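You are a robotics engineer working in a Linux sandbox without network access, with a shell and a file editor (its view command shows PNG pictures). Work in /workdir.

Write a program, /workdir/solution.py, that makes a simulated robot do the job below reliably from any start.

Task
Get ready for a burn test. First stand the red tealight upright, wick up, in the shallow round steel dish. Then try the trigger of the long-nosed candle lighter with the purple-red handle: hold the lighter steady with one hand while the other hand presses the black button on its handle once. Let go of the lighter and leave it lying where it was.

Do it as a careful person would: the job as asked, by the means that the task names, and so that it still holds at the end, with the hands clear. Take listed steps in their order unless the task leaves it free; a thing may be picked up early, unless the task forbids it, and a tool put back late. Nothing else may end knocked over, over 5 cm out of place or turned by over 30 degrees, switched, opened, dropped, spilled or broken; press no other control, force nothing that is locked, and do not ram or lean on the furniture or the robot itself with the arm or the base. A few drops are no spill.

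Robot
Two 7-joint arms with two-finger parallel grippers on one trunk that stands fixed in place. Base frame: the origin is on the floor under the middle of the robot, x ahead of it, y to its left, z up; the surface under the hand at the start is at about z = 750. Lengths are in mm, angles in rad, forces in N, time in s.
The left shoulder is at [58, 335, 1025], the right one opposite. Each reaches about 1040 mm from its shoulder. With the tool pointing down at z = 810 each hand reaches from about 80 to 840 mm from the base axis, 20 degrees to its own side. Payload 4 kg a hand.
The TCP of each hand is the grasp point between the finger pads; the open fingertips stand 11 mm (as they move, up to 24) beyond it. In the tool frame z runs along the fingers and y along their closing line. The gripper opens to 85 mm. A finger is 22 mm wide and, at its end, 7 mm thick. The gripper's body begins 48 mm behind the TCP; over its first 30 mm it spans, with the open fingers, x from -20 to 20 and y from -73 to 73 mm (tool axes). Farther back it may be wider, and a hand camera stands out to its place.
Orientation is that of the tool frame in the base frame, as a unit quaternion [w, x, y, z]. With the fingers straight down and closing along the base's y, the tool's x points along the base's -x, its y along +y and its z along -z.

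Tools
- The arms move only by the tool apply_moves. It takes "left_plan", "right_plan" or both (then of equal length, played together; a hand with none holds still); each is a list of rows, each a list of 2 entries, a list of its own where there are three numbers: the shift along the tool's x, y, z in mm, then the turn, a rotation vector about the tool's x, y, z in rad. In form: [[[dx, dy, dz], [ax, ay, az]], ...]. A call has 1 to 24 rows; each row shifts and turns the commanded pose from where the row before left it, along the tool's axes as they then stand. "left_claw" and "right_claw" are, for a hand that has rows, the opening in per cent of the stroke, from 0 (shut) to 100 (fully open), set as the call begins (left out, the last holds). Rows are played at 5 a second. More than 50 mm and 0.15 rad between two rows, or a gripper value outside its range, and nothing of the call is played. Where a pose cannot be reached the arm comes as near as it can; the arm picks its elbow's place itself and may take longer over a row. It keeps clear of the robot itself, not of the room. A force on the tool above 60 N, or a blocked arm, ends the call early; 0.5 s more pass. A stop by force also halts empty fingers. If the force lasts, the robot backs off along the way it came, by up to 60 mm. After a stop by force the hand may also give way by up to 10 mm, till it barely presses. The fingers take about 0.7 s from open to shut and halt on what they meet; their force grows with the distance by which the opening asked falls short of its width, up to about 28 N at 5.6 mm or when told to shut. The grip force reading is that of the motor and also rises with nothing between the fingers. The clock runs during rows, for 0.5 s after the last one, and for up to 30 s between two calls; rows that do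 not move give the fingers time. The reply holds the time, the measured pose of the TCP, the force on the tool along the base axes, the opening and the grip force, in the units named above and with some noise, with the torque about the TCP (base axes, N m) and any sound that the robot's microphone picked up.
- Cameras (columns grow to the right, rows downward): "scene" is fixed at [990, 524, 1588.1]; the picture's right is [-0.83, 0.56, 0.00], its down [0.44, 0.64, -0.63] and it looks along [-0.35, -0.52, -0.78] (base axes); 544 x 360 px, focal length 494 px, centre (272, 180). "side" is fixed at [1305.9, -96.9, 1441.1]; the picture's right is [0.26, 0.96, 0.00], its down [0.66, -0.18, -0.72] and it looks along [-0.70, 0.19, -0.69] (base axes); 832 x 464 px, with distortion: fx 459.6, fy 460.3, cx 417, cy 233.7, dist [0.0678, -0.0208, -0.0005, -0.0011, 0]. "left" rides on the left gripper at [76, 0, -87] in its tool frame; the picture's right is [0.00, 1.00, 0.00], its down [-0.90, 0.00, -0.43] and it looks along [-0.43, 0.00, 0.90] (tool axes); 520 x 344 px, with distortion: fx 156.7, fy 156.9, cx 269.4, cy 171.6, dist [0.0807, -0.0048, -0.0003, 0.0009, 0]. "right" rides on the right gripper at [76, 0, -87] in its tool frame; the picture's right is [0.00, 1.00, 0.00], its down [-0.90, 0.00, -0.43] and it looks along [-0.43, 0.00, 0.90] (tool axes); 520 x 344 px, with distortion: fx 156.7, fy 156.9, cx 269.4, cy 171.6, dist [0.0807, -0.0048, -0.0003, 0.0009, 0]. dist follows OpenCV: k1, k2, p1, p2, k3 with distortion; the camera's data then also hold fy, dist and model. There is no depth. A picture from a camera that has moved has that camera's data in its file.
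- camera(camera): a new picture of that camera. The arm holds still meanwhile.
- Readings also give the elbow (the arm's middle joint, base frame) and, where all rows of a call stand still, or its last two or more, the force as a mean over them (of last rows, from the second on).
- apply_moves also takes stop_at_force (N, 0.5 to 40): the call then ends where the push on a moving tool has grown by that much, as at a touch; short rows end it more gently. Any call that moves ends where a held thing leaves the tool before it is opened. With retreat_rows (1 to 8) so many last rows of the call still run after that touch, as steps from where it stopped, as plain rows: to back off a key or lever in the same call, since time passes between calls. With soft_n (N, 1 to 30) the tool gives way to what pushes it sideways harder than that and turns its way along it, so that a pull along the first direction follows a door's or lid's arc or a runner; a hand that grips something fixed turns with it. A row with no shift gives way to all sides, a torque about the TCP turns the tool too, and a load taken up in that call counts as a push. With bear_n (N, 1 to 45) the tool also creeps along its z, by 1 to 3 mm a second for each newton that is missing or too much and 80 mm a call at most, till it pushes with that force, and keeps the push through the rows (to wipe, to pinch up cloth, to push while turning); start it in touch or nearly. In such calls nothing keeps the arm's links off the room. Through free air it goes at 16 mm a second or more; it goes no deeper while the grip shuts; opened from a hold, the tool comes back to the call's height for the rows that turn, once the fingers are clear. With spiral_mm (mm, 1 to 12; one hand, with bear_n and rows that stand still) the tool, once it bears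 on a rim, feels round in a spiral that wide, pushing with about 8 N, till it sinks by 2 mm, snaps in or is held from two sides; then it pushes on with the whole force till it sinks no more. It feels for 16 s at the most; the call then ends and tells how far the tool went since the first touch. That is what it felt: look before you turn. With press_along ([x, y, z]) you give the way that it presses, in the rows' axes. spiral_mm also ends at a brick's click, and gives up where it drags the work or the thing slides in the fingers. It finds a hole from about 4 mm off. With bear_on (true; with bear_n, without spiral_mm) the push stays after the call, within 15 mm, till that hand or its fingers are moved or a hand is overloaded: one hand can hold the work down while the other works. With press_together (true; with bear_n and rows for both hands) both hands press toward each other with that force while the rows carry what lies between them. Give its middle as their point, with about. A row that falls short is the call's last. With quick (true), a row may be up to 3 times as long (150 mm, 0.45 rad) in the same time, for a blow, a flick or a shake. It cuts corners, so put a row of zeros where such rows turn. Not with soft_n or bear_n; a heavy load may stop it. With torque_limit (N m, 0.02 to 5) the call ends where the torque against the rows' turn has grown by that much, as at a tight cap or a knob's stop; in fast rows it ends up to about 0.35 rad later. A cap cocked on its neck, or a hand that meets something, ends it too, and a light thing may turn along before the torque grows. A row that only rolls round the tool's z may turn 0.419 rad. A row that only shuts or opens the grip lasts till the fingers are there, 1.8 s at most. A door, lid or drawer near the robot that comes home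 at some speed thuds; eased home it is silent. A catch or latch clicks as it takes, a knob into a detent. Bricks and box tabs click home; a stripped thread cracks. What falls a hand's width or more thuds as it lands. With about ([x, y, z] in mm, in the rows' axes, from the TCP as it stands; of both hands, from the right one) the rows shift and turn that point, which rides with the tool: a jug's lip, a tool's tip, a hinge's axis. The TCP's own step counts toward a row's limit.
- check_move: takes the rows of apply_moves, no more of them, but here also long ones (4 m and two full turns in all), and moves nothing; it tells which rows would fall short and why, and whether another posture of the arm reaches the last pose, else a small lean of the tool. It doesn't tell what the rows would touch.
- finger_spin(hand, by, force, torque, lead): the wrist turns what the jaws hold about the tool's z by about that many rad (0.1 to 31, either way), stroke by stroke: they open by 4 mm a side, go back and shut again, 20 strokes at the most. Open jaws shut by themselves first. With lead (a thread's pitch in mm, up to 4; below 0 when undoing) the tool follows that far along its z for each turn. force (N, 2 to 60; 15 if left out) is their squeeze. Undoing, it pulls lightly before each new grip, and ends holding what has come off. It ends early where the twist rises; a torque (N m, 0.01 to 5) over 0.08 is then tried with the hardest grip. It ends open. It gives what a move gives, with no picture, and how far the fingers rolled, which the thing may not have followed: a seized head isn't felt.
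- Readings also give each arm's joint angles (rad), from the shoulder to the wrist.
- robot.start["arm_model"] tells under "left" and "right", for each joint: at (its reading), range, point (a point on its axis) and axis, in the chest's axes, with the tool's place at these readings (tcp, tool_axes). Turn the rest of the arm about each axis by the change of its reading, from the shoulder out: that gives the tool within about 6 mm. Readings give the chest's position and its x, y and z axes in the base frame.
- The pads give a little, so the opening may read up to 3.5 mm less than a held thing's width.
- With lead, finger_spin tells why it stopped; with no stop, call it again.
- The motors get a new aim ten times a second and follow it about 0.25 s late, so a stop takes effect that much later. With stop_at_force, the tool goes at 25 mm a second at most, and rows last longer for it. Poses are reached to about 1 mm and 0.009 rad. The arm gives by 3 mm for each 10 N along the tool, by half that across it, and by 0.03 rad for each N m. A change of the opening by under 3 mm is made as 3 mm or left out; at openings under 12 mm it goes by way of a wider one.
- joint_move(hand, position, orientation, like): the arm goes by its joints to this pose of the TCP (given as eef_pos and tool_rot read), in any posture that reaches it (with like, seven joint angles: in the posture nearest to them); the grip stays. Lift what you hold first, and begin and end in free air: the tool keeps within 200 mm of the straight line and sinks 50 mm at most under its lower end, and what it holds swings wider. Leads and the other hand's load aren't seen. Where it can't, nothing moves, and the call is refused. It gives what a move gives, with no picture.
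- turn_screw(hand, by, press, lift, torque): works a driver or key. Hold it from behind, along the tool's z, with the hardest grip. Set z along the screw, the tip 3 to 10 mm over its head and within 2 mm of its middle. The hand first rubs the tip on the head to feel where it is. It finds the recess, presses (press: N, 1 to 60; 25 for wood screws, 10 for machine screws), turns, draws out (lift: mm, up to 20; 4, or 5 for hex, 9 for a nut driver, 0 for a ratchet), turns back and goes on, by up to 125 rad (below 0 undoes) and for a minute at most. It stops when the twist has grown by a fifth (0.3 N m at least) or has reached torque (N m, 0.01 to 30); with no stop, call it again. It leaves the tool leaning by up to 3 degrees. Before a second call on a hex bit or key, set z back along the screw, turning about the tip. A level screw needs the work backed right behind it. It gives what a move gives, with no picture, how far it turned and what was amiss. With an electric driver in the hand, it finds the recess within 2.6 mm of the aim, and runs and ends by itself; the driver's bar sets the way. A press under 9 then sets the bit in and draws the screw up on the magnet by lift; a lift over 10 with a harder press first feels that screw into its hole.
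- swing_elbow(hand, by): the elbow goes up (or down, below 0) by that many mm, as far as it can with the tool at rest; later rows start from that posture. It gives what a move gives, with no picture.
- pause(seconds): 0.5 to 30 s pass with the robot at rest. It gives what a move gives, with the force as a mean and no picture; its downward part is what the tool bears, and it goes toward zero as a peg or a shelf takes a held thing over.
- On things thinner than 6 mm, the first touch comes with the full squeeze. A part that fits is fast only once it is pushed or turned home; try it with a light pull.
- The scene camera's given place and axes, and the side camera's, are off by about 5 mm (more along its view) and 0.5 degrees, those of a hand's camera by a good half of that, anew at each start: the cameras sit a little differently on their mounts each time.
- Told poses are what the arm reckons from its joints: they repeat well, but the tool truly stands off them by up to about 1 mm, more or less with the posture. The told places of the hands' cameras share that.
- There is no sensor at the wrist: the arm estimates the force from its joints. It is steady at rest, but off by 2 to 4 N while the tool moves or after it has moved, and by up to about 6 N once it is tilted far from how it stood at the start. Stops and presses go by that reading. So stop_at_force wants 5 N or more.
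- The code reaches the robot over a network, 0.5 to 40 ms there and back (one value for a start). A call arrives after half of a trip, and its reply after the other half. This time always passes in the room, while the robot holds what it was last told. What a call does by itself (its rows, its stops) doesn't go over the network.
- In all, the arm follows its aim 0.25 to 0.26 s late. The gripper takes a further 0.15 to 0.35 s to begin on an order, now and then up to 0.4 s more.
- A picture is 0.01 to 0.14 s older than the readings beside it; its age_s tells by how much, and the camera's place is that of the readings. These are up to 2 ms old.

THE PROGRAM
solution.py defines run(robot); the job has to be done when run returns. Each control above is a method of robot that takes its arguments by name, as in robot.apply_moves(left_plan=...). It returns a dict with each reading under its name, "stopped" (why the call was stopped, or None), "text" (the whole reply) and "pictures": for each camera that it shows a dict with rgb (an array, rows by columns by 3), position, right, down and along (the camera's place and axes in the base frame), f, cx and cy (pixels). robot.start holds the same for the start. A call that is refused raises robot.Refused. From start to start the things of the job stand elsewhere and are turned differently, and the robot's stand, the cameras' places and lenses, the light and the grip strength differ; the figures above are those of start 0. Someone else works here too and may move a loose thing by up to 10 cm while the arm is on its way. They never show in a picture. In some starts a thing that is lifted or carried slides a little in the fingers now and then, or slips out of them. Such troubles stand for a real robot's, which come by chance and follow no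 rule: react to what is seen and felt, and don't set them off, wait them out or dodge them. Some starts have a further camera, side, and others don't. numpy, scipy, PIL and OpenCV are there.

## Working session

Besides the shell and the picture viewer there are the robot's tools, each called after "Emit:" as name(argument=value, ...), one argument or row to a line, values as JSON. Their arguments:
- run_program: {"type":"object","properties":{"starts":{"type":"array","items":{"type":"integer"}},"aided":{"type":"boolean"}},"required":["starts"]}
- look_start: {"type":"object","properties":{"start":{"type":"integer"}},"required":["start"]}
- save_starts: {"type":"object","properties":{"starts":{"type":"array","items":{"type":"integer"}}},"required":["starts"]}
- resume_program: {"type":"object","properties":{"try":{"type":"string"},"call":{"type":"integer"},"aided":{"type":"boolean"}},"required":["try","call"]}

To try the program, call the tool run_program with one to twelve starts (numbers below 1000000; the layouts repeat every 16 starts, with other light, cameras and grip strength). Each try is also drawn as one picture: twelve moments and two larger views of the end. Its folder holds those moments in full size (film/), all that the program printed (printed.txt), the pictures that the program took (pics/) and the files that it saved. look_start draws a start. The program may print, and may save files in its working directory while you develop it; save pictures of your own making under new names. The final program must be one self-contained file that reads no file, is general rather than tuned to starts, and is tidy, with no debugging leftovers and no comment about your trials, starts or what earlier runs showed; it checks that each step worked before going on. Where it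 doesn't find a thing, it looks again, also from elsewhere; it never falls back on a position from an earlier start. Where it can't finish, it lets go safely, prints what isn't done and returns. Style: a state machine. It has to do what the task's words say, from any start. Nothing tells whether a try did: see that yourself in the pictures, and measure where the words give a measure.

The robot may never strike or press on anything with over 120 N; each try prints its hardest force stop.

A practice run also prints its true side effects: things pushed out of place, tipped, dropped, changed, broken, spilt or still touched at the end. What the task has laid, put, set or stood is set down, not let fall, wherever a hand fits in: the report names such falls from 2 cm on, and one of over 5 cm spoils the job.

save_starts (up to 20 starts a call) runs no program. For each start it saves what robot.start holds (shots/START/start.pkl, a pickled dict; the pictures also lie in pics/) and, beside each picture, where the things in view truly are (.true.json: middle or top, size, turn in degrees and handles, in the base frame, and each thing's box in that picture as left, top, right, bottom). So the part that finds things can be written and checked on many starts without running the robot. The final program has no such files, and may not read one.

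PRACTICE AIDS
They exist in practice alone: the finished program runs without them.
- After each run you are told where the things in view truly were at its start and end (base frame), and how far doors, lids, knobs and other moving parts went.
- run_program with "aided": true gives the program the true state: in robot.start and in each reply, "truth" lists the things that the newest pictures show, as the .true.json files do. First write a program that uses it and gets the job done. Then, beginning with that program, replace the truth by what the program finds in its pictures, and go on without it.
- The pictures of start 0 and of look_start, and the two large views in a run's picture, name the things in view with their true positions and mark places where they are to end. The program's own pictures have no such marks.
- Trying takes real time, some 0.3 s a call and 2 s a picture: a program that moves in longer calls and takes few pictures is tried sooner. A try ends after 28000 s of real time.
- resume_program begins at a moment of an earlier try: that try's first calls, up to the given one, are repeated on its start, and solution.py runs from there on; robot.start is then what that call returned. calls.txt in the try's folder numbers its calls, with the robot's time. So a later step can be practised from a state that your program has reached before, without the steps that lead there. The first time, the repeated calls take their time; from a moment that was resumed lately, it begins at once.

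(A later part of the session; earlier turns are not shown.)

View /workdir/v/m1.png

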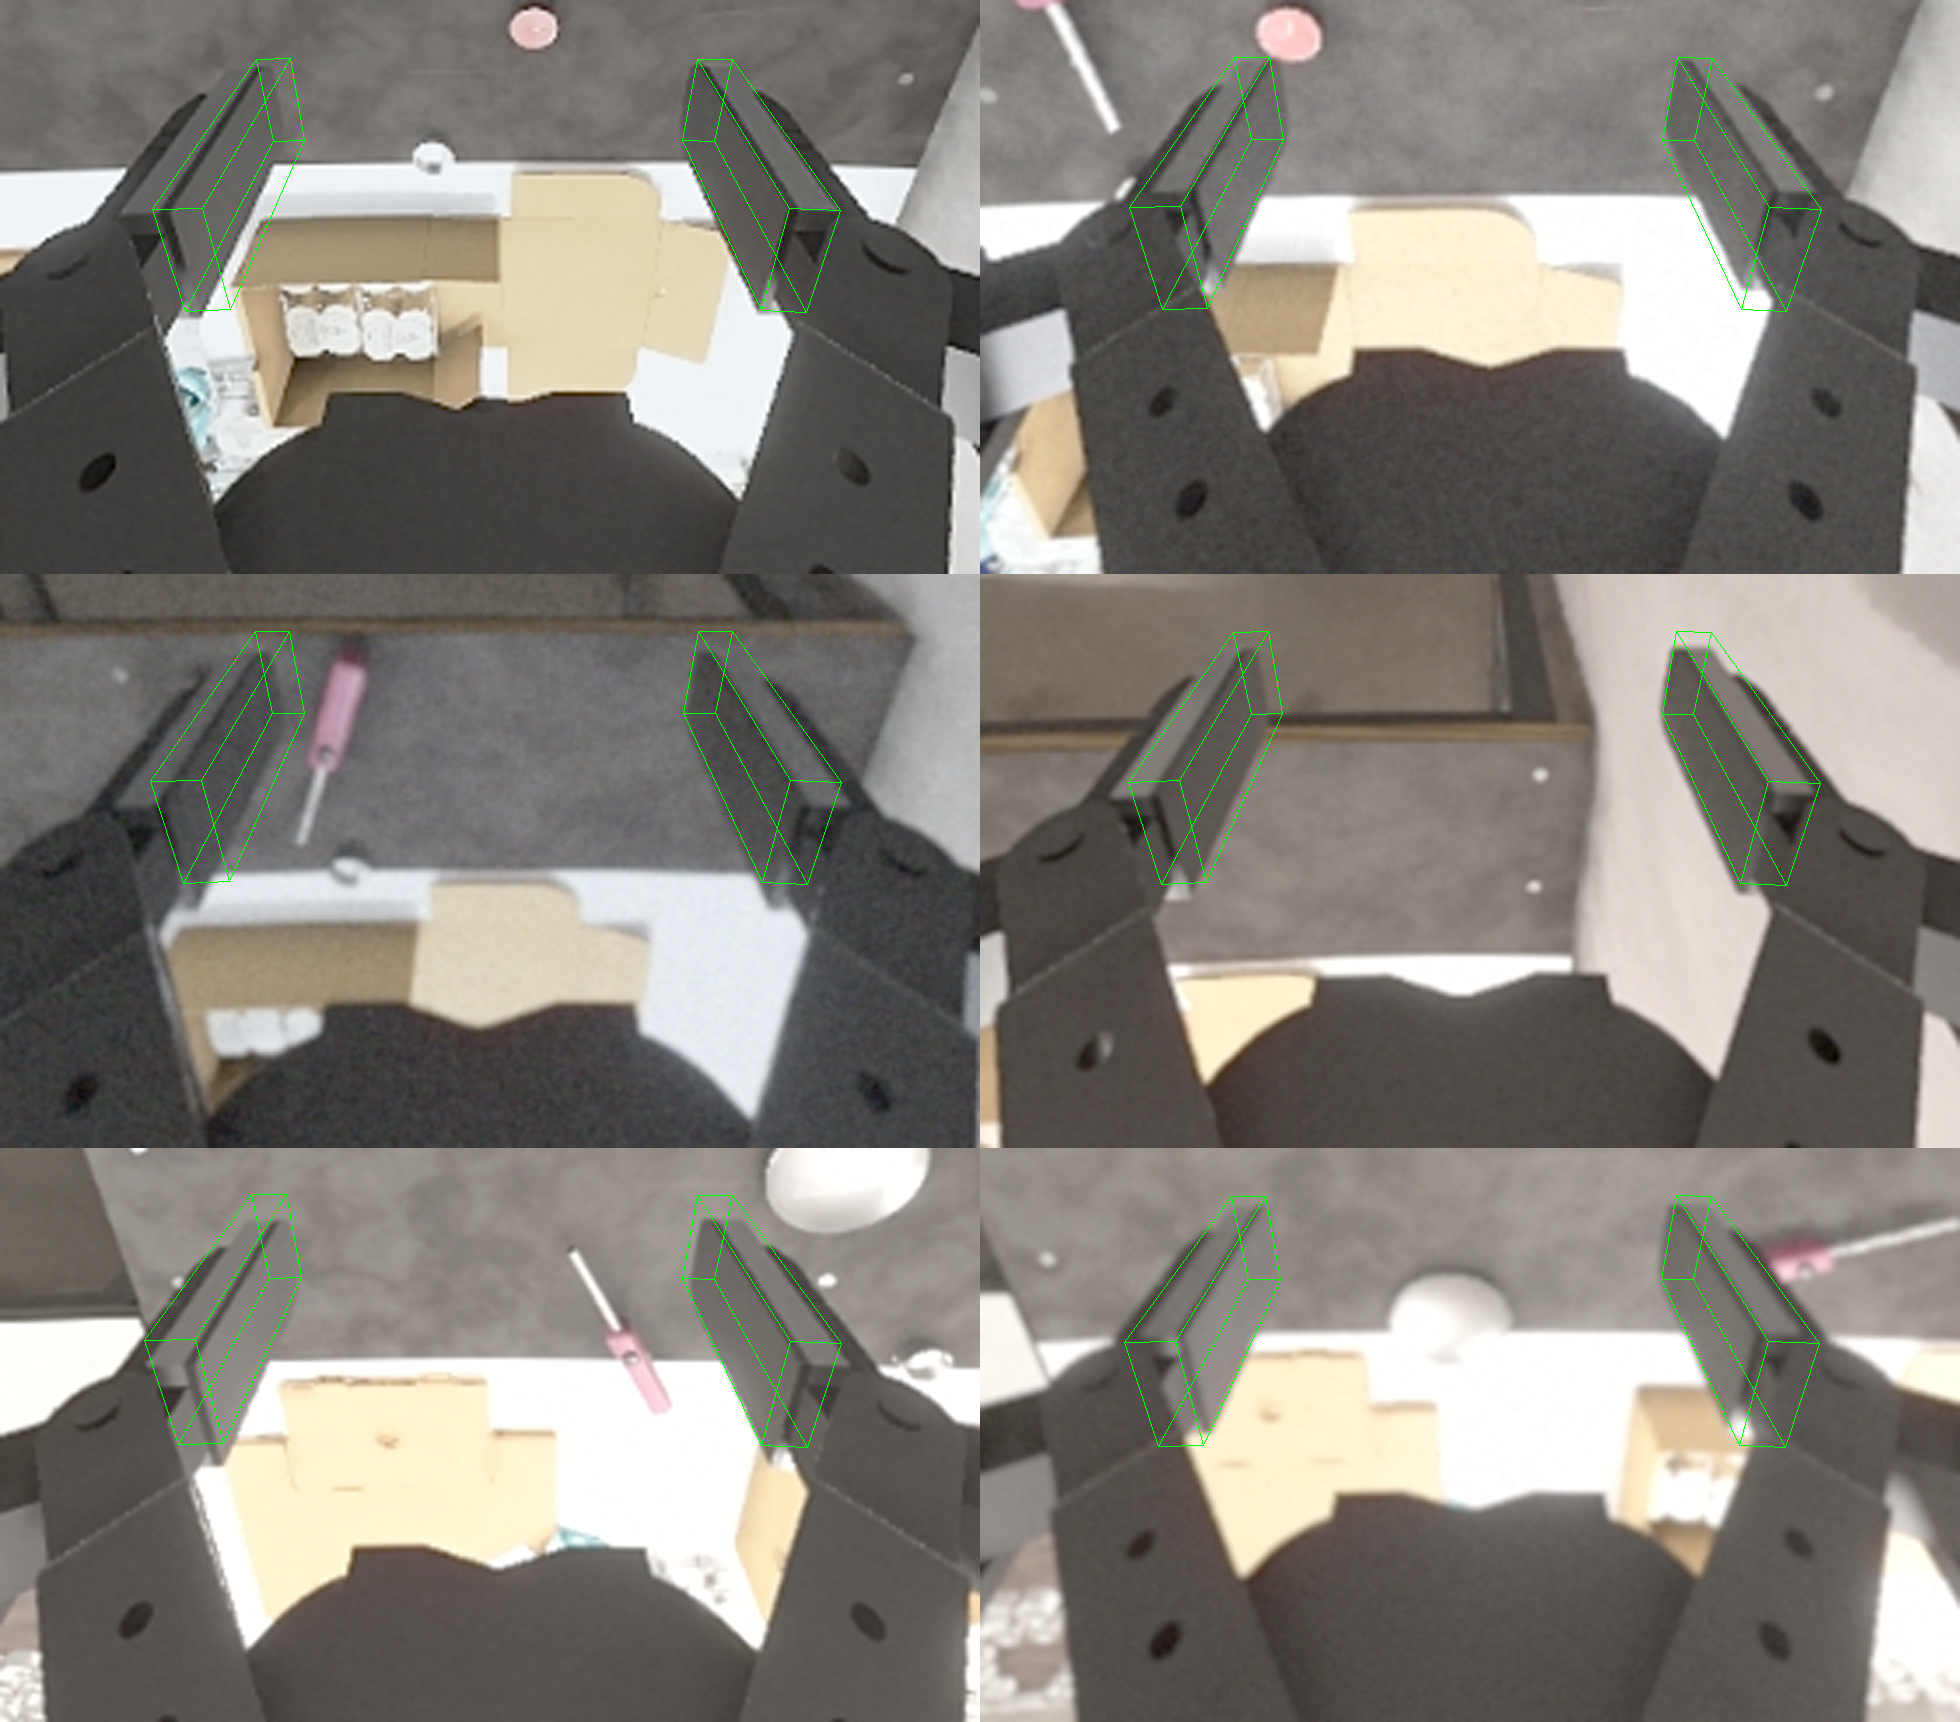

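```bash
cd /workdir; cat > kin.py <<'E'
import numpy as np, cv2, pickle
from scipy.spatial.transform import Rotation
UP=np.array([0,0,1.])
def unit(v): 
    v=np.asarray(v,float); return v/np.linalg.norm(v,axis=-1,keepdims=True)
def turn(v): return Rotation.from_rotvec(v).as_matrix()
def rotvec(m): return Rotation.from_matrix(m).as_rotvec()
def heading(a): return np.array([np.cos(a),np.sin(a),0.])
def stance(azimuth, lean, roll=0.0):
    return turn(UP*azimuth)@turn([0,np.pi-lean,0])@turn(UP*(roll+np.pi))
class Arm:
    EASY=np.array([0.0,0.9,-0.3,1.2,0.0,1.0,0.0])
    def __init__(self,name,start):
        m=start['arm_model'][name]; chest=np.array(start['chest position']); axes=np.array(start['chest axes'])
        self.at=np.array(m['at']); self.limits=np.array(m['range'])
        self.axes=unit(np.array(m['axis'])@axes)
        self.points=np.array(m['point']+[m['tcp']])@axes+chest
        self.tool=Rotation.from_matrix((np.array(m['tool_axes'])@axes).T).as_matrix()
        self.shoulder=self.points[1]
    def forward(self,q):
        q=np.atleast_2d(q); n=len(q)
        rot=np.tile(np.eye(3),(n,1,1)); points=[np.tile(self.points[0],(n,1))]; axes=[]
        for j in range(7):
            axes.append(rot@self.axes[j])
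            rot=rot@turn(np.outer(q[:,j]-self.at[j],self.axes[j]))
            points.append(points[-1]+rot@(self.points[j+1]-self.points[j]))
        return np.stack(points,1),np.stack(axes,1),rot@self.tool
    def inverse(self,pos,rot):
        pos=np.reshape(pos,(-1,3)); rot=np.reshape(rot,(-1,3,3))
        q=np.tile(self.EASY,(len(pos),1))
        for it in range(40):
            points,axes,now=self.forward(q)
            err=np.c_[(pos-points[:,7])/300,np.cross(now[:,:,2],rot[:,:,2]),0.05*(self.EASY[2]-q[:,2])]
            z=now[:,None,:,2]
            swing=axes-z*(axes*z).sum(2,keepdims=True)
            jac=np.concatenate([np.cross(axes,points[:,7:]-points[:,:7])/300,swing,np.zeros((len(q),7,1))],2)
            jac[:,2,6]=0.05
            step=np.linalg.solve(jac@jac.transpose(0,2,1)+1e-3*np.eye(7),jac@err[:,:,None])[:,:,0]
            q+=step*np.minimum(1,0.3/(np.abs(step).max(1,keepdims=True)+1e-9))
            q=np.clip(q,self.limits[:,0]+0.1,self.limits[:,1]-0.1)
        points,axes,now=self.forward(q)
        q[:,6]+=np.arctan2((np.cross(now[:,:,0],rot[:,:,0])*axes[:,6]).sum(1),(now[:,:,0]*rot[:,:,0]).sum(1))
        ok=(np.linalg.norm(pos-points[:,7],axis=1)<1)&((now[:,:,2]*rot[:,:,2]).sum(1)>0.9999)&(np.abs(q[:,6])<self.limits[6,1]-0.15)
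        return q,ok
E
cat > exp2.py <<'E'
def quatR(q): return Rotation.from_quat([q[1],q[2],q[3],q[0]]).as_matrix()
class B:
    def __init__(s,robot):
        s.r=robot; s.last=robot.start; s.arm={h:Arm(h,robot.start) for h in('left','right')}; s.log=[]
    def meas(s,h): return np.array(s.last[h+'_eef_pos']),quatR(s.last[h+'_tool_rot'])
    def swing(s,h,p,R,claw=None):
        a=s.arm[h]; q1,ok=a.inverse(p,R)
        if not ok[0]: return False
        q0=np.array(s.last[h+'_joint angles'])
        P,_,Rs=a.forward(np.linspace(q0,q1[0],41)); P=P[:,7]
        n=int(np.ceil(max(np.linalg.norm(np.diff(P,axis=0),axis=1).max()*40/42,np.linalg.norm(rotvec(Rs[:-1].transpose(0,2,1)@Rs[1:]),axis=1).max()*40/0.135,1)))
        P,_,Rs=a.forward(np.linspace(q0,q1[0],n+1)); P=P[:,7]
        P[0],Rs[0]=s.meas(h);P[-1]=p;Rs[-1]=R
        rows=[[(Rs[k].T@(P[k+1]-P[k])).tolist(),rotvec(Rs[k].T@Rs[k+1]).tolist()] for k in range(n)]
        for i in range(0,n,24):
            kw={h+'_plan':rows[i:i+24]}
            if claw is not None: kw[h+'_claw']=claw
            s.last=s.r.apply_moves(**kw)
        pm,Rm=s.meas(h)
        print(h,n,'err',np.round(pm-p,1),np.round(np.linalg.norm(rotvec(Rm.T@R)),3),s.last['stopped'],np.round(q1[0],2),np.round(s.last[h+'_joint angles'],2),s.last[h+'_elbow'],s.last[h+'_contact_force'])
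        return True
    def cam(s,h,tag):
        r=s.r.camera(camera=h); s.log.append((tag,h,s.meas(h),r['pictures'][h],s.last[h+'_opening']))
def run(robot):
    b=B(robot)
    T={t['name']:t for t in robot.start['truth']}
    park={'left':(np.array([480,380,1020.]),stance(-0.3,0.6)),'right':(np.array([480,-380,1020.]),stance(0.3,0.6))}
    for h in park:
        b.swing(h,*park[h]); b.cam(h,'park')
    for c in ('scene','side'):
        r=robot.camera(camera=c); b.log.append(('fixed',c,None,r['pictures'][c],None))
    for h in park:
        sh=b.arm[h].shoulder
        for name,c in (('tea',T['tealight']['centre']),('lighter',T['lighter button']['centre']),('dish',T['burn dish']['top'])):
            c=np.array(c); az=np.arctan2(c[1]-sh[1],c[0]-sh[0])
            for roll in ((0,1.6,-1.6) if name!='dish' else (0,)):
                for lean in (0.1,0.3,0.5,0.7,0.9):
                    R=stance(az,lean,roll); p=c+UP*45-R@np.array([10,0,90.])
                    if np.linalg.norm(p-R[:,2]*310-sh)<700 and b.swing(h,p,R):
                        b.cam(h,name); break
        b.swing(h,*park[h])
    r=robot.camera(camera='scene')
    pickle.dump((T,b.log,r['truth']),open('exp2.pkl','wb'))
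E
cat kin.py exp2.py > solution.py; python3 - <<'E'
from kin import *
import time
s=pickle.load(open('shots/3/start.pkl','rb'))
print(stance(0,0).round(2),stance(0,0.5).round(2))
for h in('left','right'):
    a=Arm(h,s)
    for lean in (0,.3,.6,.8,.9,1.0):
        t=time.time();q,ok=a.inverse([981,-138,775],stance(0.2,lean));print(h,lean,q.round(2),ok,time.time()-t)
    print(a.inverse(s[h+'_eef_pos'],stance(0,0,np.pi)),s[h+'_joint angles'])
E
```

```text
[[ 1.  0.  0.]
 [ 0. -1.  0.]
 [ 0.  0. -1.]] [[ 0.88  0.    0.48]
 [ 0.   -1.    0.  ]
 [ 0.48  0.   -0.88]]
left 0 [[ 0.73  2.1  -0.12  0.13  0.8   1.94 -1.04]] [False] 0.007803916931152344
left 0.3 [[ 0.83  2.1  -0.13  0.13  1.42  1.74 -1.19]] [False] 0.007101297378540039
left 0.6 [[ 0.82  2.02 -0.28  0.13  1.02  1.75 -1.55]] [False] 0.007696866989135742
left 0.8 [[ 0.81  1.98 -0.27  0.13  1.14  1.49 -1.64]] [False] 0.007146120071411133
left 0.9 [[ 0.8   1.98 -0.28  0.13  1.15  1.37 -1.68]] [False] 0.007066965103149414
left 1.0 [[ 0.8   1.99 -0.29  0.13  1.18  1.28 -1.72]] [False] 0.006993770599365234
(array([[-0.12094471,  0.27627458, -0.3       ,  1.63070244,  0.08500525,
         1.24737856,  2.94587796]]), array([False])) [-0.29, 0.305, -0.531, 1.625, 0.161, 1.255, 2.869]
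right 0 [[ 0.44  2.1  -0.2   0.13  0.84  1.94 -0.76]] [False] 0.007138252258300781
right 0.3 [[ 0.52  2.   -0.21  0.13  1.11  1.94 -1.  ]] [False] 0.0073070526123046875
right 0.6 [[ 0.25  1.67 -0.3   0.13  0.3   1.22 -0.08]] [False] 0.007152080535888672
right 0.8 [[ 0.15  1.46 -0.3   0.41  0.43  0.5  -0.15]] [ True] 0.006858348846435547
right 0.9 [[ 0.13  1.41 -0.3   0.61  0.68  0.27 -0.41]] [ True] 0.0068929195404052734
right 1.0 [[ 0.11  1.4  -0.3   0.74  1.56  0.13 -1.3 ]] [ True] 0.00684666633605957
(array([[ 0.3086847 ,  0.35460607, -0.3       ,  1.44109674,  0.10513988,
         1.36158017,  2.52874543]]), array([ True])) [0.134, 0.391, -0.567, 1.436, 0.211, 1.374, 2.433]
```

Emit:
run_program(
  starts=[0,1,2,3,4,5,7,8,9,13],
  aided=true,
)

```text
start 0: the program ran to its end; ended at 74 s after 37 calls; force stops 0; side effects: none; picture: runs/004_start0/film.png
truly, at the start (base frame, mm): tealight middle [642.0, 292.0, 757.0], turned 74.0 degrees; burn dish top [918.0, -72.0, 754.0], turned -161.0 degrees; candle lighter middle [573.0, 142.0, 763.0], turned 92.0 degrees; lighter button middle [574.0, 125.0, 779.0], slid to -0.0 (shut 0.0, open 3.0); spent tealight cup middle [780.0, 204.0, 757.0], turned -90.0 degrees; steel test dish middle [918.0, -72.0, 757.0], turned -161.0 degrees
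truly, at the end (base frame, mm): tealight middle [642.0, 292.0, 757.0], turned 74.0 degrees; burn dish top [918.0, -72.0, 754.0], turned -161.0 degrees; candle lighter middle [573.0, 142.0, 763.0], turned 92.0 degrees; lighter button middle [574.0, 125.0, 779.0], slid to -0.0 (shut 0.0, open 3.0); spent tealight cup middle [780.0, 204.0, 757.0], turned -90.0 degrees; open box left side flap middle [837.0, 347.0, 755.0], turned to 7.0 degrees (shut 90.0, open 0.0)
truly, parts that move: lighter button slides from 0 (shut) to 3 (open) mm: -0 at the start, -0 to -0 on the way, -0 at the end; open box left side flap turns from 90 (shut) to 0 (open) degrees: 7 at the start, 7 to 7 on the way, 7 at the end; open box left corner flap turns from 90 (shut) to 0 (open) degrees: 2 at the start, 2 to 2 on the way, 2 at the end; open box lid turns from 90 (shut) to 0 (open) degrees: -0 at the start, -0 to -0 on the way, -0 at the end; open box back wall turns from 90 (shut) to 0 (open) degrees: 0 at the start, 0 to 0 on the way, 0 at the end; open box tuck flap turns from 90 (shut) to 0 (open) degrees: 14 at the start, 14 to 14 on the way, 14 at the end; open box right corner flap turns from 90 (shut) to 0 (open) degrees: 42 at the start, 42 to 42 on the way, 42 at the end; second blank left front corner flap turns from 90 (shut) to 0 (open) degrees: 0 at the start, 0 to 0 on the way, 0 at the end
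0.006 None [-0.12  0.71 -0.3   1.37  0.24  0.99  1.46] [-0.18  0.73 -0.4   1.37  0.32  1.    1.4 ] [332.9, 384.9, 1340.1] [0.9, 0.2, -0.7]
left 24 err [ 0.3 -0.2  0.5] 0.003 None [-0.09  0.71 -0.3   1.37  0.24  0.99 -1.78] [ 0.31  0.71  0.41  1.39 -0.32  1.01 -1.38] [324.1, 251.0, 1343.0] [1.2, 0.2, 0.3]
left 15 err [-0.8  0.1 -0.2] 0.004 None [ 0.19  0.6  -0.3   1.5   0.21  0.97 -0.16] [ 0.33  0.58 -0.09  1.51  0.06  0.95 -0.04] [280.9, 261.0, 1376.0] [1.7, -0.7, -0.5]
left 12 err [ 0.4 -0.2  0. ] 0.005 None [ 0.18  0.63 -0.3   1.46  0.21  0.99  1.46] [ 0.06  0.66 -0.5   1.45  0.35  1.01  1.35] [314.9, 319.9, 1358.6] [0.6, -1.0, -0.1]
left 24 err [ 0.4 -0.1  0. ] 0.004 None [ 0.22  0.62 -0.3   1.46  0.22  0.99 -1.78] [ 0.59  0.61  0.32  1.48 -0.22  0.99 -1.44] [265.0, 199.1, 1368.0] [0.7, -0.1, -0.3]
left 16 err [-0.3 -0.6 -0.6] 0.005 None [ 0.34  1.17 -0.3   0.73  0.42  0.57 -0.2 ] [ 0.4   1.16 -0.1   0.73  0.13  0.56 -0.05] [416.0, 183.9, 1195.0] [1.1, 0.5, -0.1]
left 19 err [-0.9 -0.3 -1.9] 0.009 None [-0.68  0.03 -0.3   2.11 -0.65  0.61  1.15] [-1.16  0.05 -0.79  2.12 -0.62  0.58  1.13] [60.9, 350.2, 1445.1] [1.8, -0.4, -0.2]
right 21 err [ 2.3 -1.  -2. ] 0.011 None [ 0.7   1.03 -0.3   0.89  0.36  0.76 -0.17] [ 0.81  1.01 -0.    0.89  0.    0.74 -0.  ] [308.9, -74.0, 1248.0] [0.5, 0.3, -1.7]
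right 12 err [-1.5  0.6  0.5] 0.01 None [ 0.73  1.05 -0.3   0.83  0.36  0.8  -1.78] [ 0.94  1.03  0.32  0.86 -0.38  0.79 -1.42] [276.0, -40.7, 1240.9] [0.5, 1.4, -3.3]
right 24 err [0.6 0.1 0.2] 0.002 None [ 0.7   1.05 -0.3   0.83  0.34  0.8   1.46] [ 0.7   1.05 -0.31  0.83  0.35  0.8   1.46] [343.1, -100.9, 1236.1] [-0.4, 0.0, -2.4]
right 13 err [-0.6 -0.3  0.2] 0.006 None [ 0.61  0.92 -0.3   0.88  0.25  1.27 -0.12] [ 0.73  0.9   0.01  0.88 -0.    1.26  0.01] [309.7, -115.1, 1285.9] [-0.2, 0.6, -0.2]
right 13 err [0.5 0.7 0.2] 0.005 None [ 0.63  0.95 -0.3   0.81  0.26  1.31 -1.72] [ 0.85  0.94  0.32  0.82 -0.27  1.32 -1.48] [290.0, -78.9, 1272.1] [0.3, 0.7, -0.9]
right 24 err [ 0.2 -0.3 -0.1] 0.003 None [ 0.6   0.95 -0.3   0.81  0.26  1.31  1.51] [ 0.61  0.95 -0.29  0.8   0.25  1.31  1.51] [344.1, -140.0, 1270.0] [0.4, 1.1, -1.4]
right 17 err [ 0.2 -0.8  1.1] 0.004 None [ 0.16  1.03 -0.3   1.06  0.55  0.41 -0.36] [ 0.32  1.    0.07  1.07 -0.15  0.37  0.12] [398.9, -225.0, 1251.1] [1.5, 0.4, -1.8]
right 17 err [-1.4  1.2 -0.7] 0.002 None [-0.68  0.03 -0.3   2.12 -0.65  0.61  1.15] [-0.83  0.03 -0.46  2.12 -0.65  0.6   1.15] [62.0, -341.9, 1445.2] [0.5, 0.4, -1.6]

start 1: the program ran to its end; ended at 79 s after 38 calls; force stops 0; side effects: none; picture: runs/004_start1/film.png
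truly, at the start (base frame, mm): tealight middle [907.0, 73.0, 757.0], turned 83.0 degrees; burn dish top [895.0, -170.0, 754.0], turned -171.0 degrees; candle lighter middle [689.0, -290.0, 763.0], turned 104.0 degrees; lighter button middle [693.0, -306.0, 779.0], slid to -0.0 (shut 0.0, open 3.0); spent tealight cup middle [812.0, 30.0, 757.0], turned -90.0 degrees
truly, at the end (base frame, mm): tealight middle [907.0, 73.0, 757.0], turned 83.0 degrees; burn dish top [895.0, -170.0, 754.0], turned -171.0 degrees; candle lighter middle [689.0, -290.0, 763.0], turned 104.0 degrees; lighter button middle [693.0, -306.0, 779.0], slid to -0.0 (shut 0.0, open 3.0)
truly, parts that move: lighter button slides from 0 (shut) to 3 (open) mm: -0 at the start, -0 to -0 on the way, -0 at the end; open box left corner flap turns from 90 (shut) to 0 (open) degrees: 2 at the start, 2 to 2 on the way, 2 at the end; open box back wall turns from 90 (shut) to 0 (open) degrees: 0 at the start, 0 to 0 on the way, 0 at the end; open box left side flap turns from 90 (shut) to 0 (open) degrees: 7 at the start, 7 to 7 on the way, 7 at the end; open box lid turns from 90 (shut) to 0 (open) degrees: -0 at the start, -0 to -0 on the way, -0 at the end; second blank left front corner flap turns from 90 (shut) to 0 (open) degrees: 0 at the start, 0 to 0 on the way, 0 at the end; open box right corner flap turns from 90 (shut) to 0 (open) degrees: 42 at the start, 42 to 42 on the way, 42 at the end; second blank locking flap turns from 90 (shut) to 0 (open) degrees: -0 at the start, -0 to -0 on the way, -0 at the end
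 0.006 None [ 0.14  1.01 -0.3   1.07  0.51  0.41  1.29] [ 0.19  1.   -0.19  1.08  0.33  0.38  1.4 ] [407.8, 267.0, 1252.9] [-1.1, 0.7, 0.6]
left 24 err [-0.5  0.6 -0. ] 0.003 None [ 0.18  1.01 -0.3   1.07  0.56  0.42 -1.98] [ 0.52  1.02  0.49  1.09 -0.83  0.48 -1.07] [375.0, 157.0, 1242.9] [-3.1, 2.1, 0.4]
left 16 err [-0.2 -0.   0.8] 0.004 None [ 0.66  1.   -0.3   1.03  0.5   0.46 -0.31] [ 0.84  0.98  0.14  1.04 -0.26  0.44  0.18] [295.9, 72.0, 1259.2] [1.2, 1.6, 1.3]
left 13 err [0.4 0.1 0.8] 0.003 None [ 0.65  1.02 -0.3   0.98  0.45  0.49  1.35] [ 0.68  1.   -0.22  0.98  0.31  0.48  1.44] [339.9, 111.9, 1250.9] [-0.2, 1.0, 0.5]
left 24 err [-0.2  0.4 -1. ] 0.005 None [ 0.68  1.02 -0.3   0.98  0.49  0.49 -1.91] [ 1.    1.02  0.48  1.   -0.72  0.54 -1.18] [261.1, 31.1, 1243.1] [-1.1, 1.9, 0.3]
left 12 err [-0.2 -1.   1.1] 0.004 None [ 0.42  1.17 -0.3   0.95  0.94  0.21 -0.71] [ 0.55  1.14  0.04  0.96 -0.17  0.14  0.14] [389.1, 133.0, 1199.0] [-0.9, 1.3, 0.2]
left 24 err [1.6 1.8 0.7] 0.003 None [-0.68  0.03 -0.3   2.12 -0.65  0.61  1.15] [-0.94  0.05 -0.57  2.1  -0.63  0.61  1.14] [64.0, 347.0, 1445.2] [0.5, 0.9, 0.3]
right 23 err [-0.9  0.5  1.3] 0.002 None [ 0.34  1.14 -0.3   0.8   0.44  0.55 -0.23] [ 0.41  1.12 -0.1   0.81  0.14  0.52 -0.07] [409.0, -184.9, 1209.9] [-0.4, -1.1, 0.5]
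right 12 err [-0.4  0.9 -0.1] 0.008 None [ 0.37  1.16 -0.3   0.73  0.43  0.59 -1.82] [ 0.53  1.13  0.22  0.76 -0.32  0.56 -1.44] [392.0, -143.2, 1202.9] [-1.9, -0.5, 0.1]
right 24 err [ 0.7 -0.6 -0.6] 0.006 None [ 0.34  1.16 -0.3   0.73  0.4   0.59  1.43] [ 0.31  1.17 -0.38  0.73  0.52  0.6   1.38] [428.9, -216.9, 1191.9] [0.4, 0.5, 1.9]
right 16 err [-1.3  0.9  0.9] 0.006 None [-0.11  0.78 -0.3   1.16  0.24  1.13 -0.14] [ 0.    0.76 -0.07  1.17  0.05  1.11 -0.03] [348.0, -334.9, 1331.0] [-0.8, 1.3, 1.0]
right 12 err [ 0.1  0.6 -0.1] 0.004 None [-0.09  0.81 -0.3   1.11  0.24  1.16 -1.76] [ 0.2   0.79  0.31  1.12 -0.25  1.16 -1.45] [356.1, -274.9, 1319.0] [-1.9, -0.2, 0.4]
right 24 err [ 0.  -0.   0.1] 0.004 None [-0.12  0.81 -0.3   1.11  0.24  1.16  1.48] [-0.18  0.83 -0.43  1.1   0.34  1.18  1.42] [362.0, -390.0, 1310.8] [-0.9, -0.5, 0.8]
right 12 err [ 0.4 -0.7  0.3] 0.008 None [ 0.07  1.02 -0.3   0.91  0.36  0.75 -0.18] [ 0.17  1.   -0.05  0.91  0.07  0.73 -0.04] [411.1, -276.1, 1251.0] [-0.8, -0.3, 1.2]
right 13 err [-0.9 -2.1 -2.2] 0.009 None [-0.68  0.03 -0.3   2.11 -0.65  0.61  1.15] [-1.04  0.05 -0.66  2.12 -0.64  0.6   1.16] [63.1, -349.0, 1445.0] [-1.4, 0.6, 1.2]

start 2: the program ran to its end; ended at 72 s after 37 calls; force stops 0; side effects: none; picture: runs/004_start2/film.png
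truly, at the start (base frame, mm): tealight middle [647.0, 206.0, 757.0], turned 167.0 degrees; burn dish top [689.0, -185.0, 754.0], turned 90.0 degrees; candle lighter middle [615.0, 71.0, 763.0], turned 7.0 degrees; lighter button middle [598.0, 69.0, 779.0], slid to -0.0 (shut 0.0, open 3.0); open box left side flap middle [837.0, 296.0, 755.0], turned to 7.0 degrees (shut 90.0, open 0.0); steel test dish middle [689.0, -185.0, 757.0], turned 90.0 degrees; spent tealight cup middle [780.0, 90.0, 757.0], turned -90.0 degrees; open box left corner flap middle [868.0, 181.0, 786.0], turned to 2.0 degrees (shut 90.0, open 0.0)
truly, at the end (base frame, mm): tealight middle [647.0, 206.0, 757.0], turned 167.0 degrees; burn dish top [689.0, -185.0, 754.0], turned 90.0 degrees; candle lighter middle [615.0, 71.0, 763.0], turned 7.0 degrees; lighter button middle [598.0, 69.0, 779.0], slid to -0.0 (shut 0.0, open 3.0); steel test dish middle [689.0, -185.0, 757.0], turned 90.0 degrees
truly, parts that move: lighter button slides from 0 (shut) to 3 (open) mm: -0 at the start, -0 to -0 on the way, -0 at the end; open box left side flap turns from 90 (shut) to 0 (open) degrees: 7 at the start, 7 to 7 on the way, 7 at the end; open box left corner flap turns from 90 (shut) to 0 (open) degrees: 2 at the start, 2 to 2 on the way, 2 at the end; open box back wall turns from 90 (shut) to 0 (open) degrees: 0 at the start, 0 to 0 on the way, 0 at the end; open box lid turns from 90 (shut) to 0 (open) degrees: -0 at the start, -0 to -0 on the way, -0 at the end; open box tuck flap turns from 90 (shut) to 0 (open) degrees: 14 at the start, 14 to 14 on the way, 14 at the end; open box right corner flap turns from 90 (shut) to 0 (open) degrees: 42 at the start, 42 to 42 on the way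, 42 at the end; bottom blank left front corner flap turns from 90 (shut) to 0 (open) degrees: 0 at the start, 0 to 0 on the way, 0 at the end
0.03  0.75 -0.3   1.3   0.24  1.03  1.46] [-0.09  0.79 -0.54  1.3   0.43  1.06  1.34] [355.9, 363.9, 1321.9] [-2.8, -0.6, -0.8]
left 24 err [-0.6  0.2 -0.8] 0.01 None [ 0.06  0.75 -0.3   1.3   0.24  1.03 -1.78] [ 0.36  0.73  0.26  1.32 -0.2   1.02 -1.48] [324.9, 233.9, 1337.0] [0.9, 0.7, -2.9]
left 14 err [-0.3  0.2  1.2] 0.009 None [ 0.28  0.7  -0.3   1.32  0.23  1.05 -0.15] [ 0.33  0.69 -0.21  1.33  0.15  1.04 -0.09] [313.1, 248.9, 1351.1] [0.5, 0.5, -2.8]
left 12 err [-0.4  0.3 -0.9] 0.005 None [ 0.27  0.72 -0.3   1.28  0.23  1.07  1.47] [ 0.13  0.78 -0.61  1.27  0.48  1.13  1.3 ] [352.8, 299.1, 1326.1] [-0.2, -0.1, -4.1]
left 24 err [ 0.2 -0.3  0.8] 0.006 None [ 0.31  0.72 -0.3   1.28  0.23  1.08 -1.77] [ 0.56  0.7   0.19  1.29 -0.15  1.07 -1.5 ] [291.9, 188.7, 1347.2] [-2.0, 1.0, -3.6]
left 15 err [-0.4  0.3 -1.5] 0.005 None [ 0.55  0.93 -0.3   1.12  0.39  0.64 -0.24] [ 0.59  0.92 -0.22  1.12  0.29  0.62 -0.18] [341.1, 150.1, 1280.1] [-1.8, 0.3, -4.0]
left 19 err [ 0.7  0.9 -0.2] 0.003 None [-0.68  0.03 -0.3   2.12 -0.65  0.61  1.15] [-1.22  0.07 -0.86  2.1  -0.58  0.59  1.09] [61.1, 354.1, 1444.9] [0.3, -0.8, -1.4]
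right 17 err [ 1.1 -0.1 -0.6] 0.006 None [ 0.64  1.04 -0.3   0.74  0.3   1.09 -0.11] [ 0.73  1.03 -0.02  0.74  0.02  1.08 -0.01] [330.8, -93.1, 1242.0] [0.6, -0.8, 1.1]
right 13 err [-0.6  0.6  0.6] 0.008 None [ 0.67  1.08 -0.3   0.66  0.3   1.13 -1.72] [ 0.82  1.06  0.25  0.68 -0.26  1.13 -1.5 ] [314.1, -65.0, 1231.1] [-1.8, -0.3, -1.8]
right 24 err [ 0.2 -0.7  0.2] 0.003 None [ 0.64  1.08 -0.3   0.66  0.29  1.13  1.52] [ 0.64  1.08 -0.29  0.66  0.29  1.13  1.52] [359.2, -113.0, 1226.0] [0.4, -0.4, -2.2]
right 13 err [-0.7 -0.  -1.3] 0.005 None [ 0.51  0.87 -0.3   0.97  0.25  1.22 -0.13] [ 0.64  0.85  0.02  0.99 -0.01  1.2   0.01] [316.0, -145.2, 1303.0] [-1.0, -1.2, 1.0]
right 13 err [-0.2  0.7  0.7] 0.006 None [ 0.54  0.9  -0.3   0.91  0.25  1.26 -1.74] [ 0.8   0.89  0.38  0.93 -0.32  1.26 -1.44] [291.8, -98.2, 1287.9] [-0.4, -1.0, 0.3]
right 24 err [ 0.5 -0.8 -1.2] 0.005 None [ 0.5   0.9  -0.3   0.91  0.25  1.26  1.5 ] [ 0.5   0.91 -0.32  0.9   0.26  1.26  1.49] [353.0, -176.9, 1285.2] [-2.2, -0.3, -0.6]
right 15 err [0.1 1.7 0.1] 0.004 None [ 0.08  0.83 -0.3   1.14  0.25  1.1  -0.15] [ 0.29  0.81  0.14  1.16 -0.12  1.08  0.08] [353.0, -248.0, 1315.2] [-0.6, -0.3, -1.0]
right 9 err [ 0.9 -1.   0.5] 0.003 None [-0.68  0.03 -0.3   2.12 -0.65  0.61  1.15] [-0.5   0.02 -0.11  2.12 -0.66  0.62  1.16] [65.9, -339.0, 1444.9] [0.3, 0.8, -1.2]

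start 3: the program ran to its end; ended at 70 s after 35 calls; force stops 0; side effects: none; picture: runs/004_start3/film.png
truly, at the start (base frame, mm): tealight middle [683.0, 66.0, 757.0], turned 134.0 degrees; burn dish top [981.0, -138.0, 754.0], turned 55.0 degrees; candle lighter middle [737.0, 151.0, 763.0], turned -19.0 degrees; lighter button middle [721.0, 157.0, 779.0], slid to -0.0 (shut 0.0, open 3.0)
truly, at the end (base frame, mm): tealight middle [683.0, 66.0, 757.0], turned 134.0 degrees; burn dish top [981.0, -138.0, 754.0], turned 55.0 degrees; candle lighter middle [737.0, 151.0, 763.0], turned -19.0 degrees; lighter button middle [721.0, 157.0, 779.0], slid to -0.0 (shut 0.0, open 3.0)
truly, parts that move: lighter button slides from 0 (shut) to 3 (open) mm: -0 at the start, -0 to -0 on the way, -0 at the end; open box left corner flap turns from 90 (shut) to 0 (open) degrees: 2 at the start, 2 to 2 on the way, 2 at the end; open box left side flap turns from 90 (shut) to 0 (open) degrees: 7 at the start, 7 to 7 on the way, 7 at the end; open box back wall turns from 90 (shut) to 0 (open) degrees: 0 at the start, 0 to 0 on the way, 0 at the end; open box lid turns from 90 (shut) to 0 (open) degrees: -0 at the start, -0 to -0 on the way, -0 at the end; bottom blank left front corner flap turns from 90 (shut) to 0 (open) degrees: 0 at the start, 0 to 0 on the way, 0 at the end; second blank left front corner flap turns from 90 (shut) to 0 (open) degrees: 0 at the start, 0 to 0 on the way, 0 at the end; third blank left front corner flap turns from 90 (shut) to 0 (open) degrees: 0 at the start, 0 to 0 on the way, 0 at the end
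0.5] 0.006 None [ 0.28  0.91 -0.3   0.97  0.26  1.19 -0.13] [ 0.41  0.89  0.02  0.98 -0.01  1.18  0.01] [363.0, 206.1, 1288.9] [0.3, -0.4, 1.6]
left 13 err [-0.4 -1.2 -0.4] 0.006 None [ 0.27  0.94 -0.3   0.91  0.26  1.22  1.49] [ 0.26  0.94 -0.33  0.91  0.28  1.23  1.48] [390.3, 248.9, 1274.0] [0.8, -0.4, 1.1]
left 24 err [ 0.   0.9 -0.2] 0.005 None [ 0.3   0.94 -0.3   0.91  0.26  1.22 -1.74] [ 0.55  0.92  0.34  0.94 -0.29  1.22 -1.46] [349.9, 161.1, 1277.9] [-0.8, -0.5, 1.3]
left 11 err [-0.1 -0.5  0. ] 0.009 None [ 0.14  0.91 -0.3   0.9   0.25  1.26 -0.12] [ 0.26  0.89  0.02  0.9  -0.02  1.25  0.03] [378.1, 250.2, 1288.9] [0.5, -0.4, 0.9]
left 12 err [1.1 0.4 0.8] 0.003 None [ 0.13  0.94 -0.3   0.83  0.25  1.3   1.51] [ 0.13  0.95 -0.3   0.82  0.26  1.31  1.51] [398.0, 289.9, 1273.0] [0.5, 0.1, 1.5]
left 24 err [ 0.1 -0.6  0.4] 0.008 None [ 0.16  0.94 -0.3   0.83  0.26  1.3  -1.73] [ 0.39  0.92  0.33  0.86 -0.28  1.29 -1.48] [373.0, 206.9, 1278.1] [-0.2, -0.5, 2.1]
left 16 err [0.2 0.6 0.8] 0.007 None [-0.68  0.03 -0.3   2.12 -0.65  0.61  1.15] [-0.55  0.02 -0.17  2.11 -0.64  0.62  1.14] [65.0, 340.0, 1444.8] [0.8, -0.4, 1.7]
right 14 err [ 0.8 -1.5 -0.2] 0.005 None [ 0.43  0.89 -0.3   1.09  0.3   0.91 -0.17] [ 0.58  0.86  0.04  1.1  -0.05  0.88  0.04] [330.1, -160.1, 1298.9] [2.0, 0.6, -1.2]
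right 13 err [-0.6  1.  -0.5] 0.004 None [ 0.45  0.91 -0.3   1.03  0.3   0.94 -1.78] [ 0.75  0.9   0.4   1.04 -0.39  0.96 -1.39] [306.1, -107.9, 1284.0] [-1.3, 0.2, 0.4]
right 24 err [ 0.4 -0.5  0.1] 0.006 None [ 0.42  0.91 -0.3   1.03  0.29  0.94  1.46] [ 0.41  0.91 -0.32  1.02  0.31  0.95  1.46] [366.0, -202.8, 1283.9] [0.6, -0.2, 0.6]
right 12 err [-0.3 -0.3  0.5] 0.009 None [ 0.5   0.92 -0.3   1.05  0.36  0.71 -0.2 ] [ 0.66  0.89  0.07  1.07 -0.09  0.68  0.06] [322.2, -133.0, 1288.9] [1.5, 0.7, 0.2]
right 13 err [-0.1  0.8 -0.4] 0.002 None [ 0.52  0.94 -0.3   0.99  0.36  0.75 -1.81] [ 0.82  0.94  0.42  1.01 -0.48  0.78 -1.34] [295.8, -83.9, 1272.1] [0.8, 0.8, 0.1]
right 24 err [-0.2  0.1  0.3] 0.004 None [ 0.49  0.94 -0.3   0.99  0.34  0.75  1.44] [ 0.49  0.94 -0.3   0.99  0.35  0.74  1.43] [361.0, -175.0, 1275.0] [0.6, 1.2, 0.0]
right 15 err [ 0.8  0.1 -1.8] 0.005 None [ 0.11  1.15 -0.3   0.78  0.43  0.55 -0.21] [ 0.23  1.13  0.1   0.78 -0.17  0.54  0.1 ] [432.1, -246.9, 1203.0] [1.5, 0.9, -0.2]
right 17 err [-0.2 -0.2 -0.1] 0.004 None [-0.68  0.03 -0.3   2.11 -0.65  0.61  1.15] [-0.84  0.04 -0.46  2.11 -0.64  0.61  1.15] [64.0, -344.0, 1444.8] [1.0, 0.8, 0.4]

start 4: the program ran to its end; ended at 78 s after 39 calls; force stops 0; side effects: none; picture: runs/004_start4/film.png
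truly, at the start (base frame, mm): tealight middle [863.0, 156.0, 757.0], turned 138.0 degrees; burn dish top [967.0, -97.0, 754.0], turned 161.0 degrees; candle lighter middle [660.0, -164.0, 763.0], turned -157.0 degrees; lighter button middle [675.0, -158.0, 779.0], slid to -0.0 (shut 0.0, open 3.0); second blank locking flap middle [903.0, -341.0, 753.0], turned to -0.0 degrees (shut 90.0, open 0.0); bottom blank locking flap middle [901.0, -345.0, 751.0], turned to -0.0 degrees (shut 90.0, open 0.0); third blank locking flap middle [905.0, -345.0, 755.0], turned to -0.0 degrees (shut 90.0, open 0.0); top blank locking flap middle [907.0, -343.0, 757.0], turned to -0.0 degrees (shut 90.0, open 0.0)
truly, at the end (base frame, mm): tealight middle [863.0, 156.0, 757.0], turned 138.0 degrees; burn dish top [967.0, -97.0, 754.0], turned 161.0 degrees; candle lighter middle [660.0, -164.0, 763.0], turned -157.0 degrees; lighter button middle [675.0, -158.0, 779.0], slid to -0.0 (shut 0.0, open 3.0)
truly, parts that move: lighter button slides from 0 (shut) to 3 (open) mm: -0 at the start, -0 to -0 on the way, -0 at the end; second blank locking flap turns from 90 (shut) to 0 (open) degrees: -0 at the start, -0 to -0 on the way, -0 at the end; bottom blank locking flap turns from 90 (shut) to 0 (open) degrees: -0 at the start, -0 to -0 on the way, -0 at the end; third blank locking flap turns from 90 (shut) to 0 (open) degrees: -0 at the start, -0 to -0 on the way, -0 at the end; top blank locking flap turns from 90 (shut) to 0 (open) degrees: -0 at the start, -0 to -0 on the way, -0 at the end; open box left corner flap turns from 90 (shut) to 0 (open) degrees: 2 at the start, 2 to 2 on the way, 2 at the end; open box left side flap turns from 90 (shut) to 0 (open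) degrees: 7 at the start, 7 to 7 on the way, 7 at the end; open box back wall turns from 90 (shut) to 0 (open) degrees: 0 at the start, 0 to 0 on the way, 0 at the end
 None [ 0.07  0.96 -0.3   1.01  0.36  0.7   1.42] [ 0.09  0.96 -0.25  1.02  0.28  0.69  1.47] [402.9, 306.1, 1268.1] [0.8, -2.7, 0.6]
left 24 err [ 0.2 -0.2  0.3] 0.01 None [ 0.1   0.96 -0.3   1.01  0.38  0.7  -1.82] [ 0.42  0.96  0.46  1.05 -0.56  0.72 -1.29] [377.9, 193.0, 1264.0] [-0.5, -2.0, -0.8]
left 17 err [-1.2  0.2  0.8] 0.01 None [ 0.57  1.   -0.3   0.77  0.29  1.1  -0.12] [ 0.7   0.98  0.11  0.77 -0.12  1.11  0.06] [329.9, 108.0, 1258.7] [-1.0, -0.2, -0.3]
left 13 err [0.7 1.  0.9] 0.007 None [ 0.56  1.03 -0.3   0.69  0.28  1.15  1.51] [ 0.59  1.02 -0.2   0.7   0.18  1.13  1.56] [360.0, 136.0, 1246.9] [-1.3, -1.8, 0.6]
left 24 err [-1.  -0.6 -0.7] 0.008 None [ 0.59  1.03 -0.3   0.69  0.29  1.15 -1.72] [ 0.81  1.02  0.4   0.72 -0.37  1.15 -1.47] [312.1, 73.9, 1245.0] [0.9, -3.4, -1.2]
left 12 err [-0.2 -0.8  0.8] 0.006 None [ 0.34  1.25 -0.3   0.76  0.65  0.29 -0.4 ] [ 0.43  1.23 -0.01  0.76 -0.02  0.26  0.04] [422.1, 169.1, 1167.1] [-1.6, -2.6, -0.8]
left 23 err [-1.4 -0.1 -3.7] 0.007 None [-0.68  0.03 -0.3   2.11 -0.65  0.61  1.15] [-1.19  0.06 -0.83  2.12 -0.61  0.58  1.12] [61.1, 351.9, 1445.0] [1.2, -2.2, 1.2]
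right 23 err [ 2.3 -1.2  0.6] 0.01 None [ 0.44  1.14 -0.3   0.79  0.44  0.55 -0.22] [ 0.52  1.12 -0.06  0.79  0.1   0.53 -0.05] [391.9, -146.0, 1207.1] [0.7, -0.8, 0.7]
right 12 err [-1.4  0.7  0.7] 0.01 None [ 0.47  1.16 -0.3   0.73  0.43  0.59 -1.82] [ 0.63  1.13  0.25  0.76 -0.37  0.57 -1.42] [371.1, -108.9, 1202.1] [1.8, 0.6, -0.4]
right 24 err [ 0.9 -0.3  0.4] 0.008 None [ 0.44  1.16 -0.3   0.73  0.4   0.59  1.43] [ 0.42  1.17 -0.36  0.73  0.5   0.6   1.38] [414.9, -177.9, 1192.1] [0.8, 0.4, 1.1]
right 15 err [ 0.  -0.5 -1.3] 0.006 None [ 0.13  0.79 -0.3   1.14  0.24  1.14 -0.14] [ 0.25  0.78 -0.04  1.14  0.03  1.13 -0.01] [346.0, -263.0, 1326.1] [2.3, 0.3, -1.6]
right 12 err [-0.5 -0.1  0.6] 0.002 None [ 0.15  0.82 -0.3   1.08  0.24  1.17 -1.75] [ 0.44  0.8   0.34  1.11 -0.27  1.17 -1.44] [337.1, -205.1, 1315.9] [0.0, 1.1, -2.9]
right 24 err [ 0.4  0.5 -0.4] 0.008 None [ 0.12  0.82 -0.3   1.08  0.24  1.17  1.48] [ 0.07  0.84 -0.41  1.08  0.33  1.18  1.44] [369.9, -314.9, 1309.1] [-1.3, 0.1, -1.2]
right 14 err [-0.1 -0.2 -0.3] 0.008 None [ 0.15  1.14 -0.3   0.81  0.45  0.53 -0.23] [ 0.25  1.12 -0.01  0.82  0.02  0.5  -0.  ] [428.0, -243.1, 1209.8] [0.7, 0.8, -0.3]
right 17 err [ 0.  -0.9  0.5] 0.002 None [-0.68  0.03 -0.3   2.11 -0.65  0.61  1.15] [-1.05  0.05 -0.68  2.1  -0.61  0.6   1.12] [62.0, -346.9, 1445.0] [0.8, 2.6, -2.9]

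start 5: the program ran to its end; ended at 75 s after 38 calls; force stops 0; side effects: none; picture: runs/004_start5/film.png
truly, at the start (base frame, mm): tealight middle [716.0, 107.0, 757.0], turned 105.0 degrees; burn dish top [751.0, -197.0, 754.0], turned -12.0 degrees; candle lighter middle [719.0, -28.0, 763.0], turned -34.0 degrees; lighter button middle [705.0, -19.0, 779.0], slid to -0.0 (shut 0.0, open 3.0); steel test dish middle [751.0, -197.0, 757.0], turned -12.0 degrees; spent tealight cup middle [797.0, 80.0, 757.0], turned -90.0 degrees
truly, at the end (base frame, mm): tealight middle [716.0, 107.0, 757.0], turned 105.0 degrees; burn dish top [751.0, -197.0, 754.0], turned -12.0 degrees; candle lighter middle [719.0, -28.0, 763.0], turned -34.0 degrees; lighter button middle [705.0, -19.0, 779.0], slid to -0.0 (shut 0.0, open 3.0); steel test dish middle [751.0, -197.0, 757.0], turned -12.0 degrees
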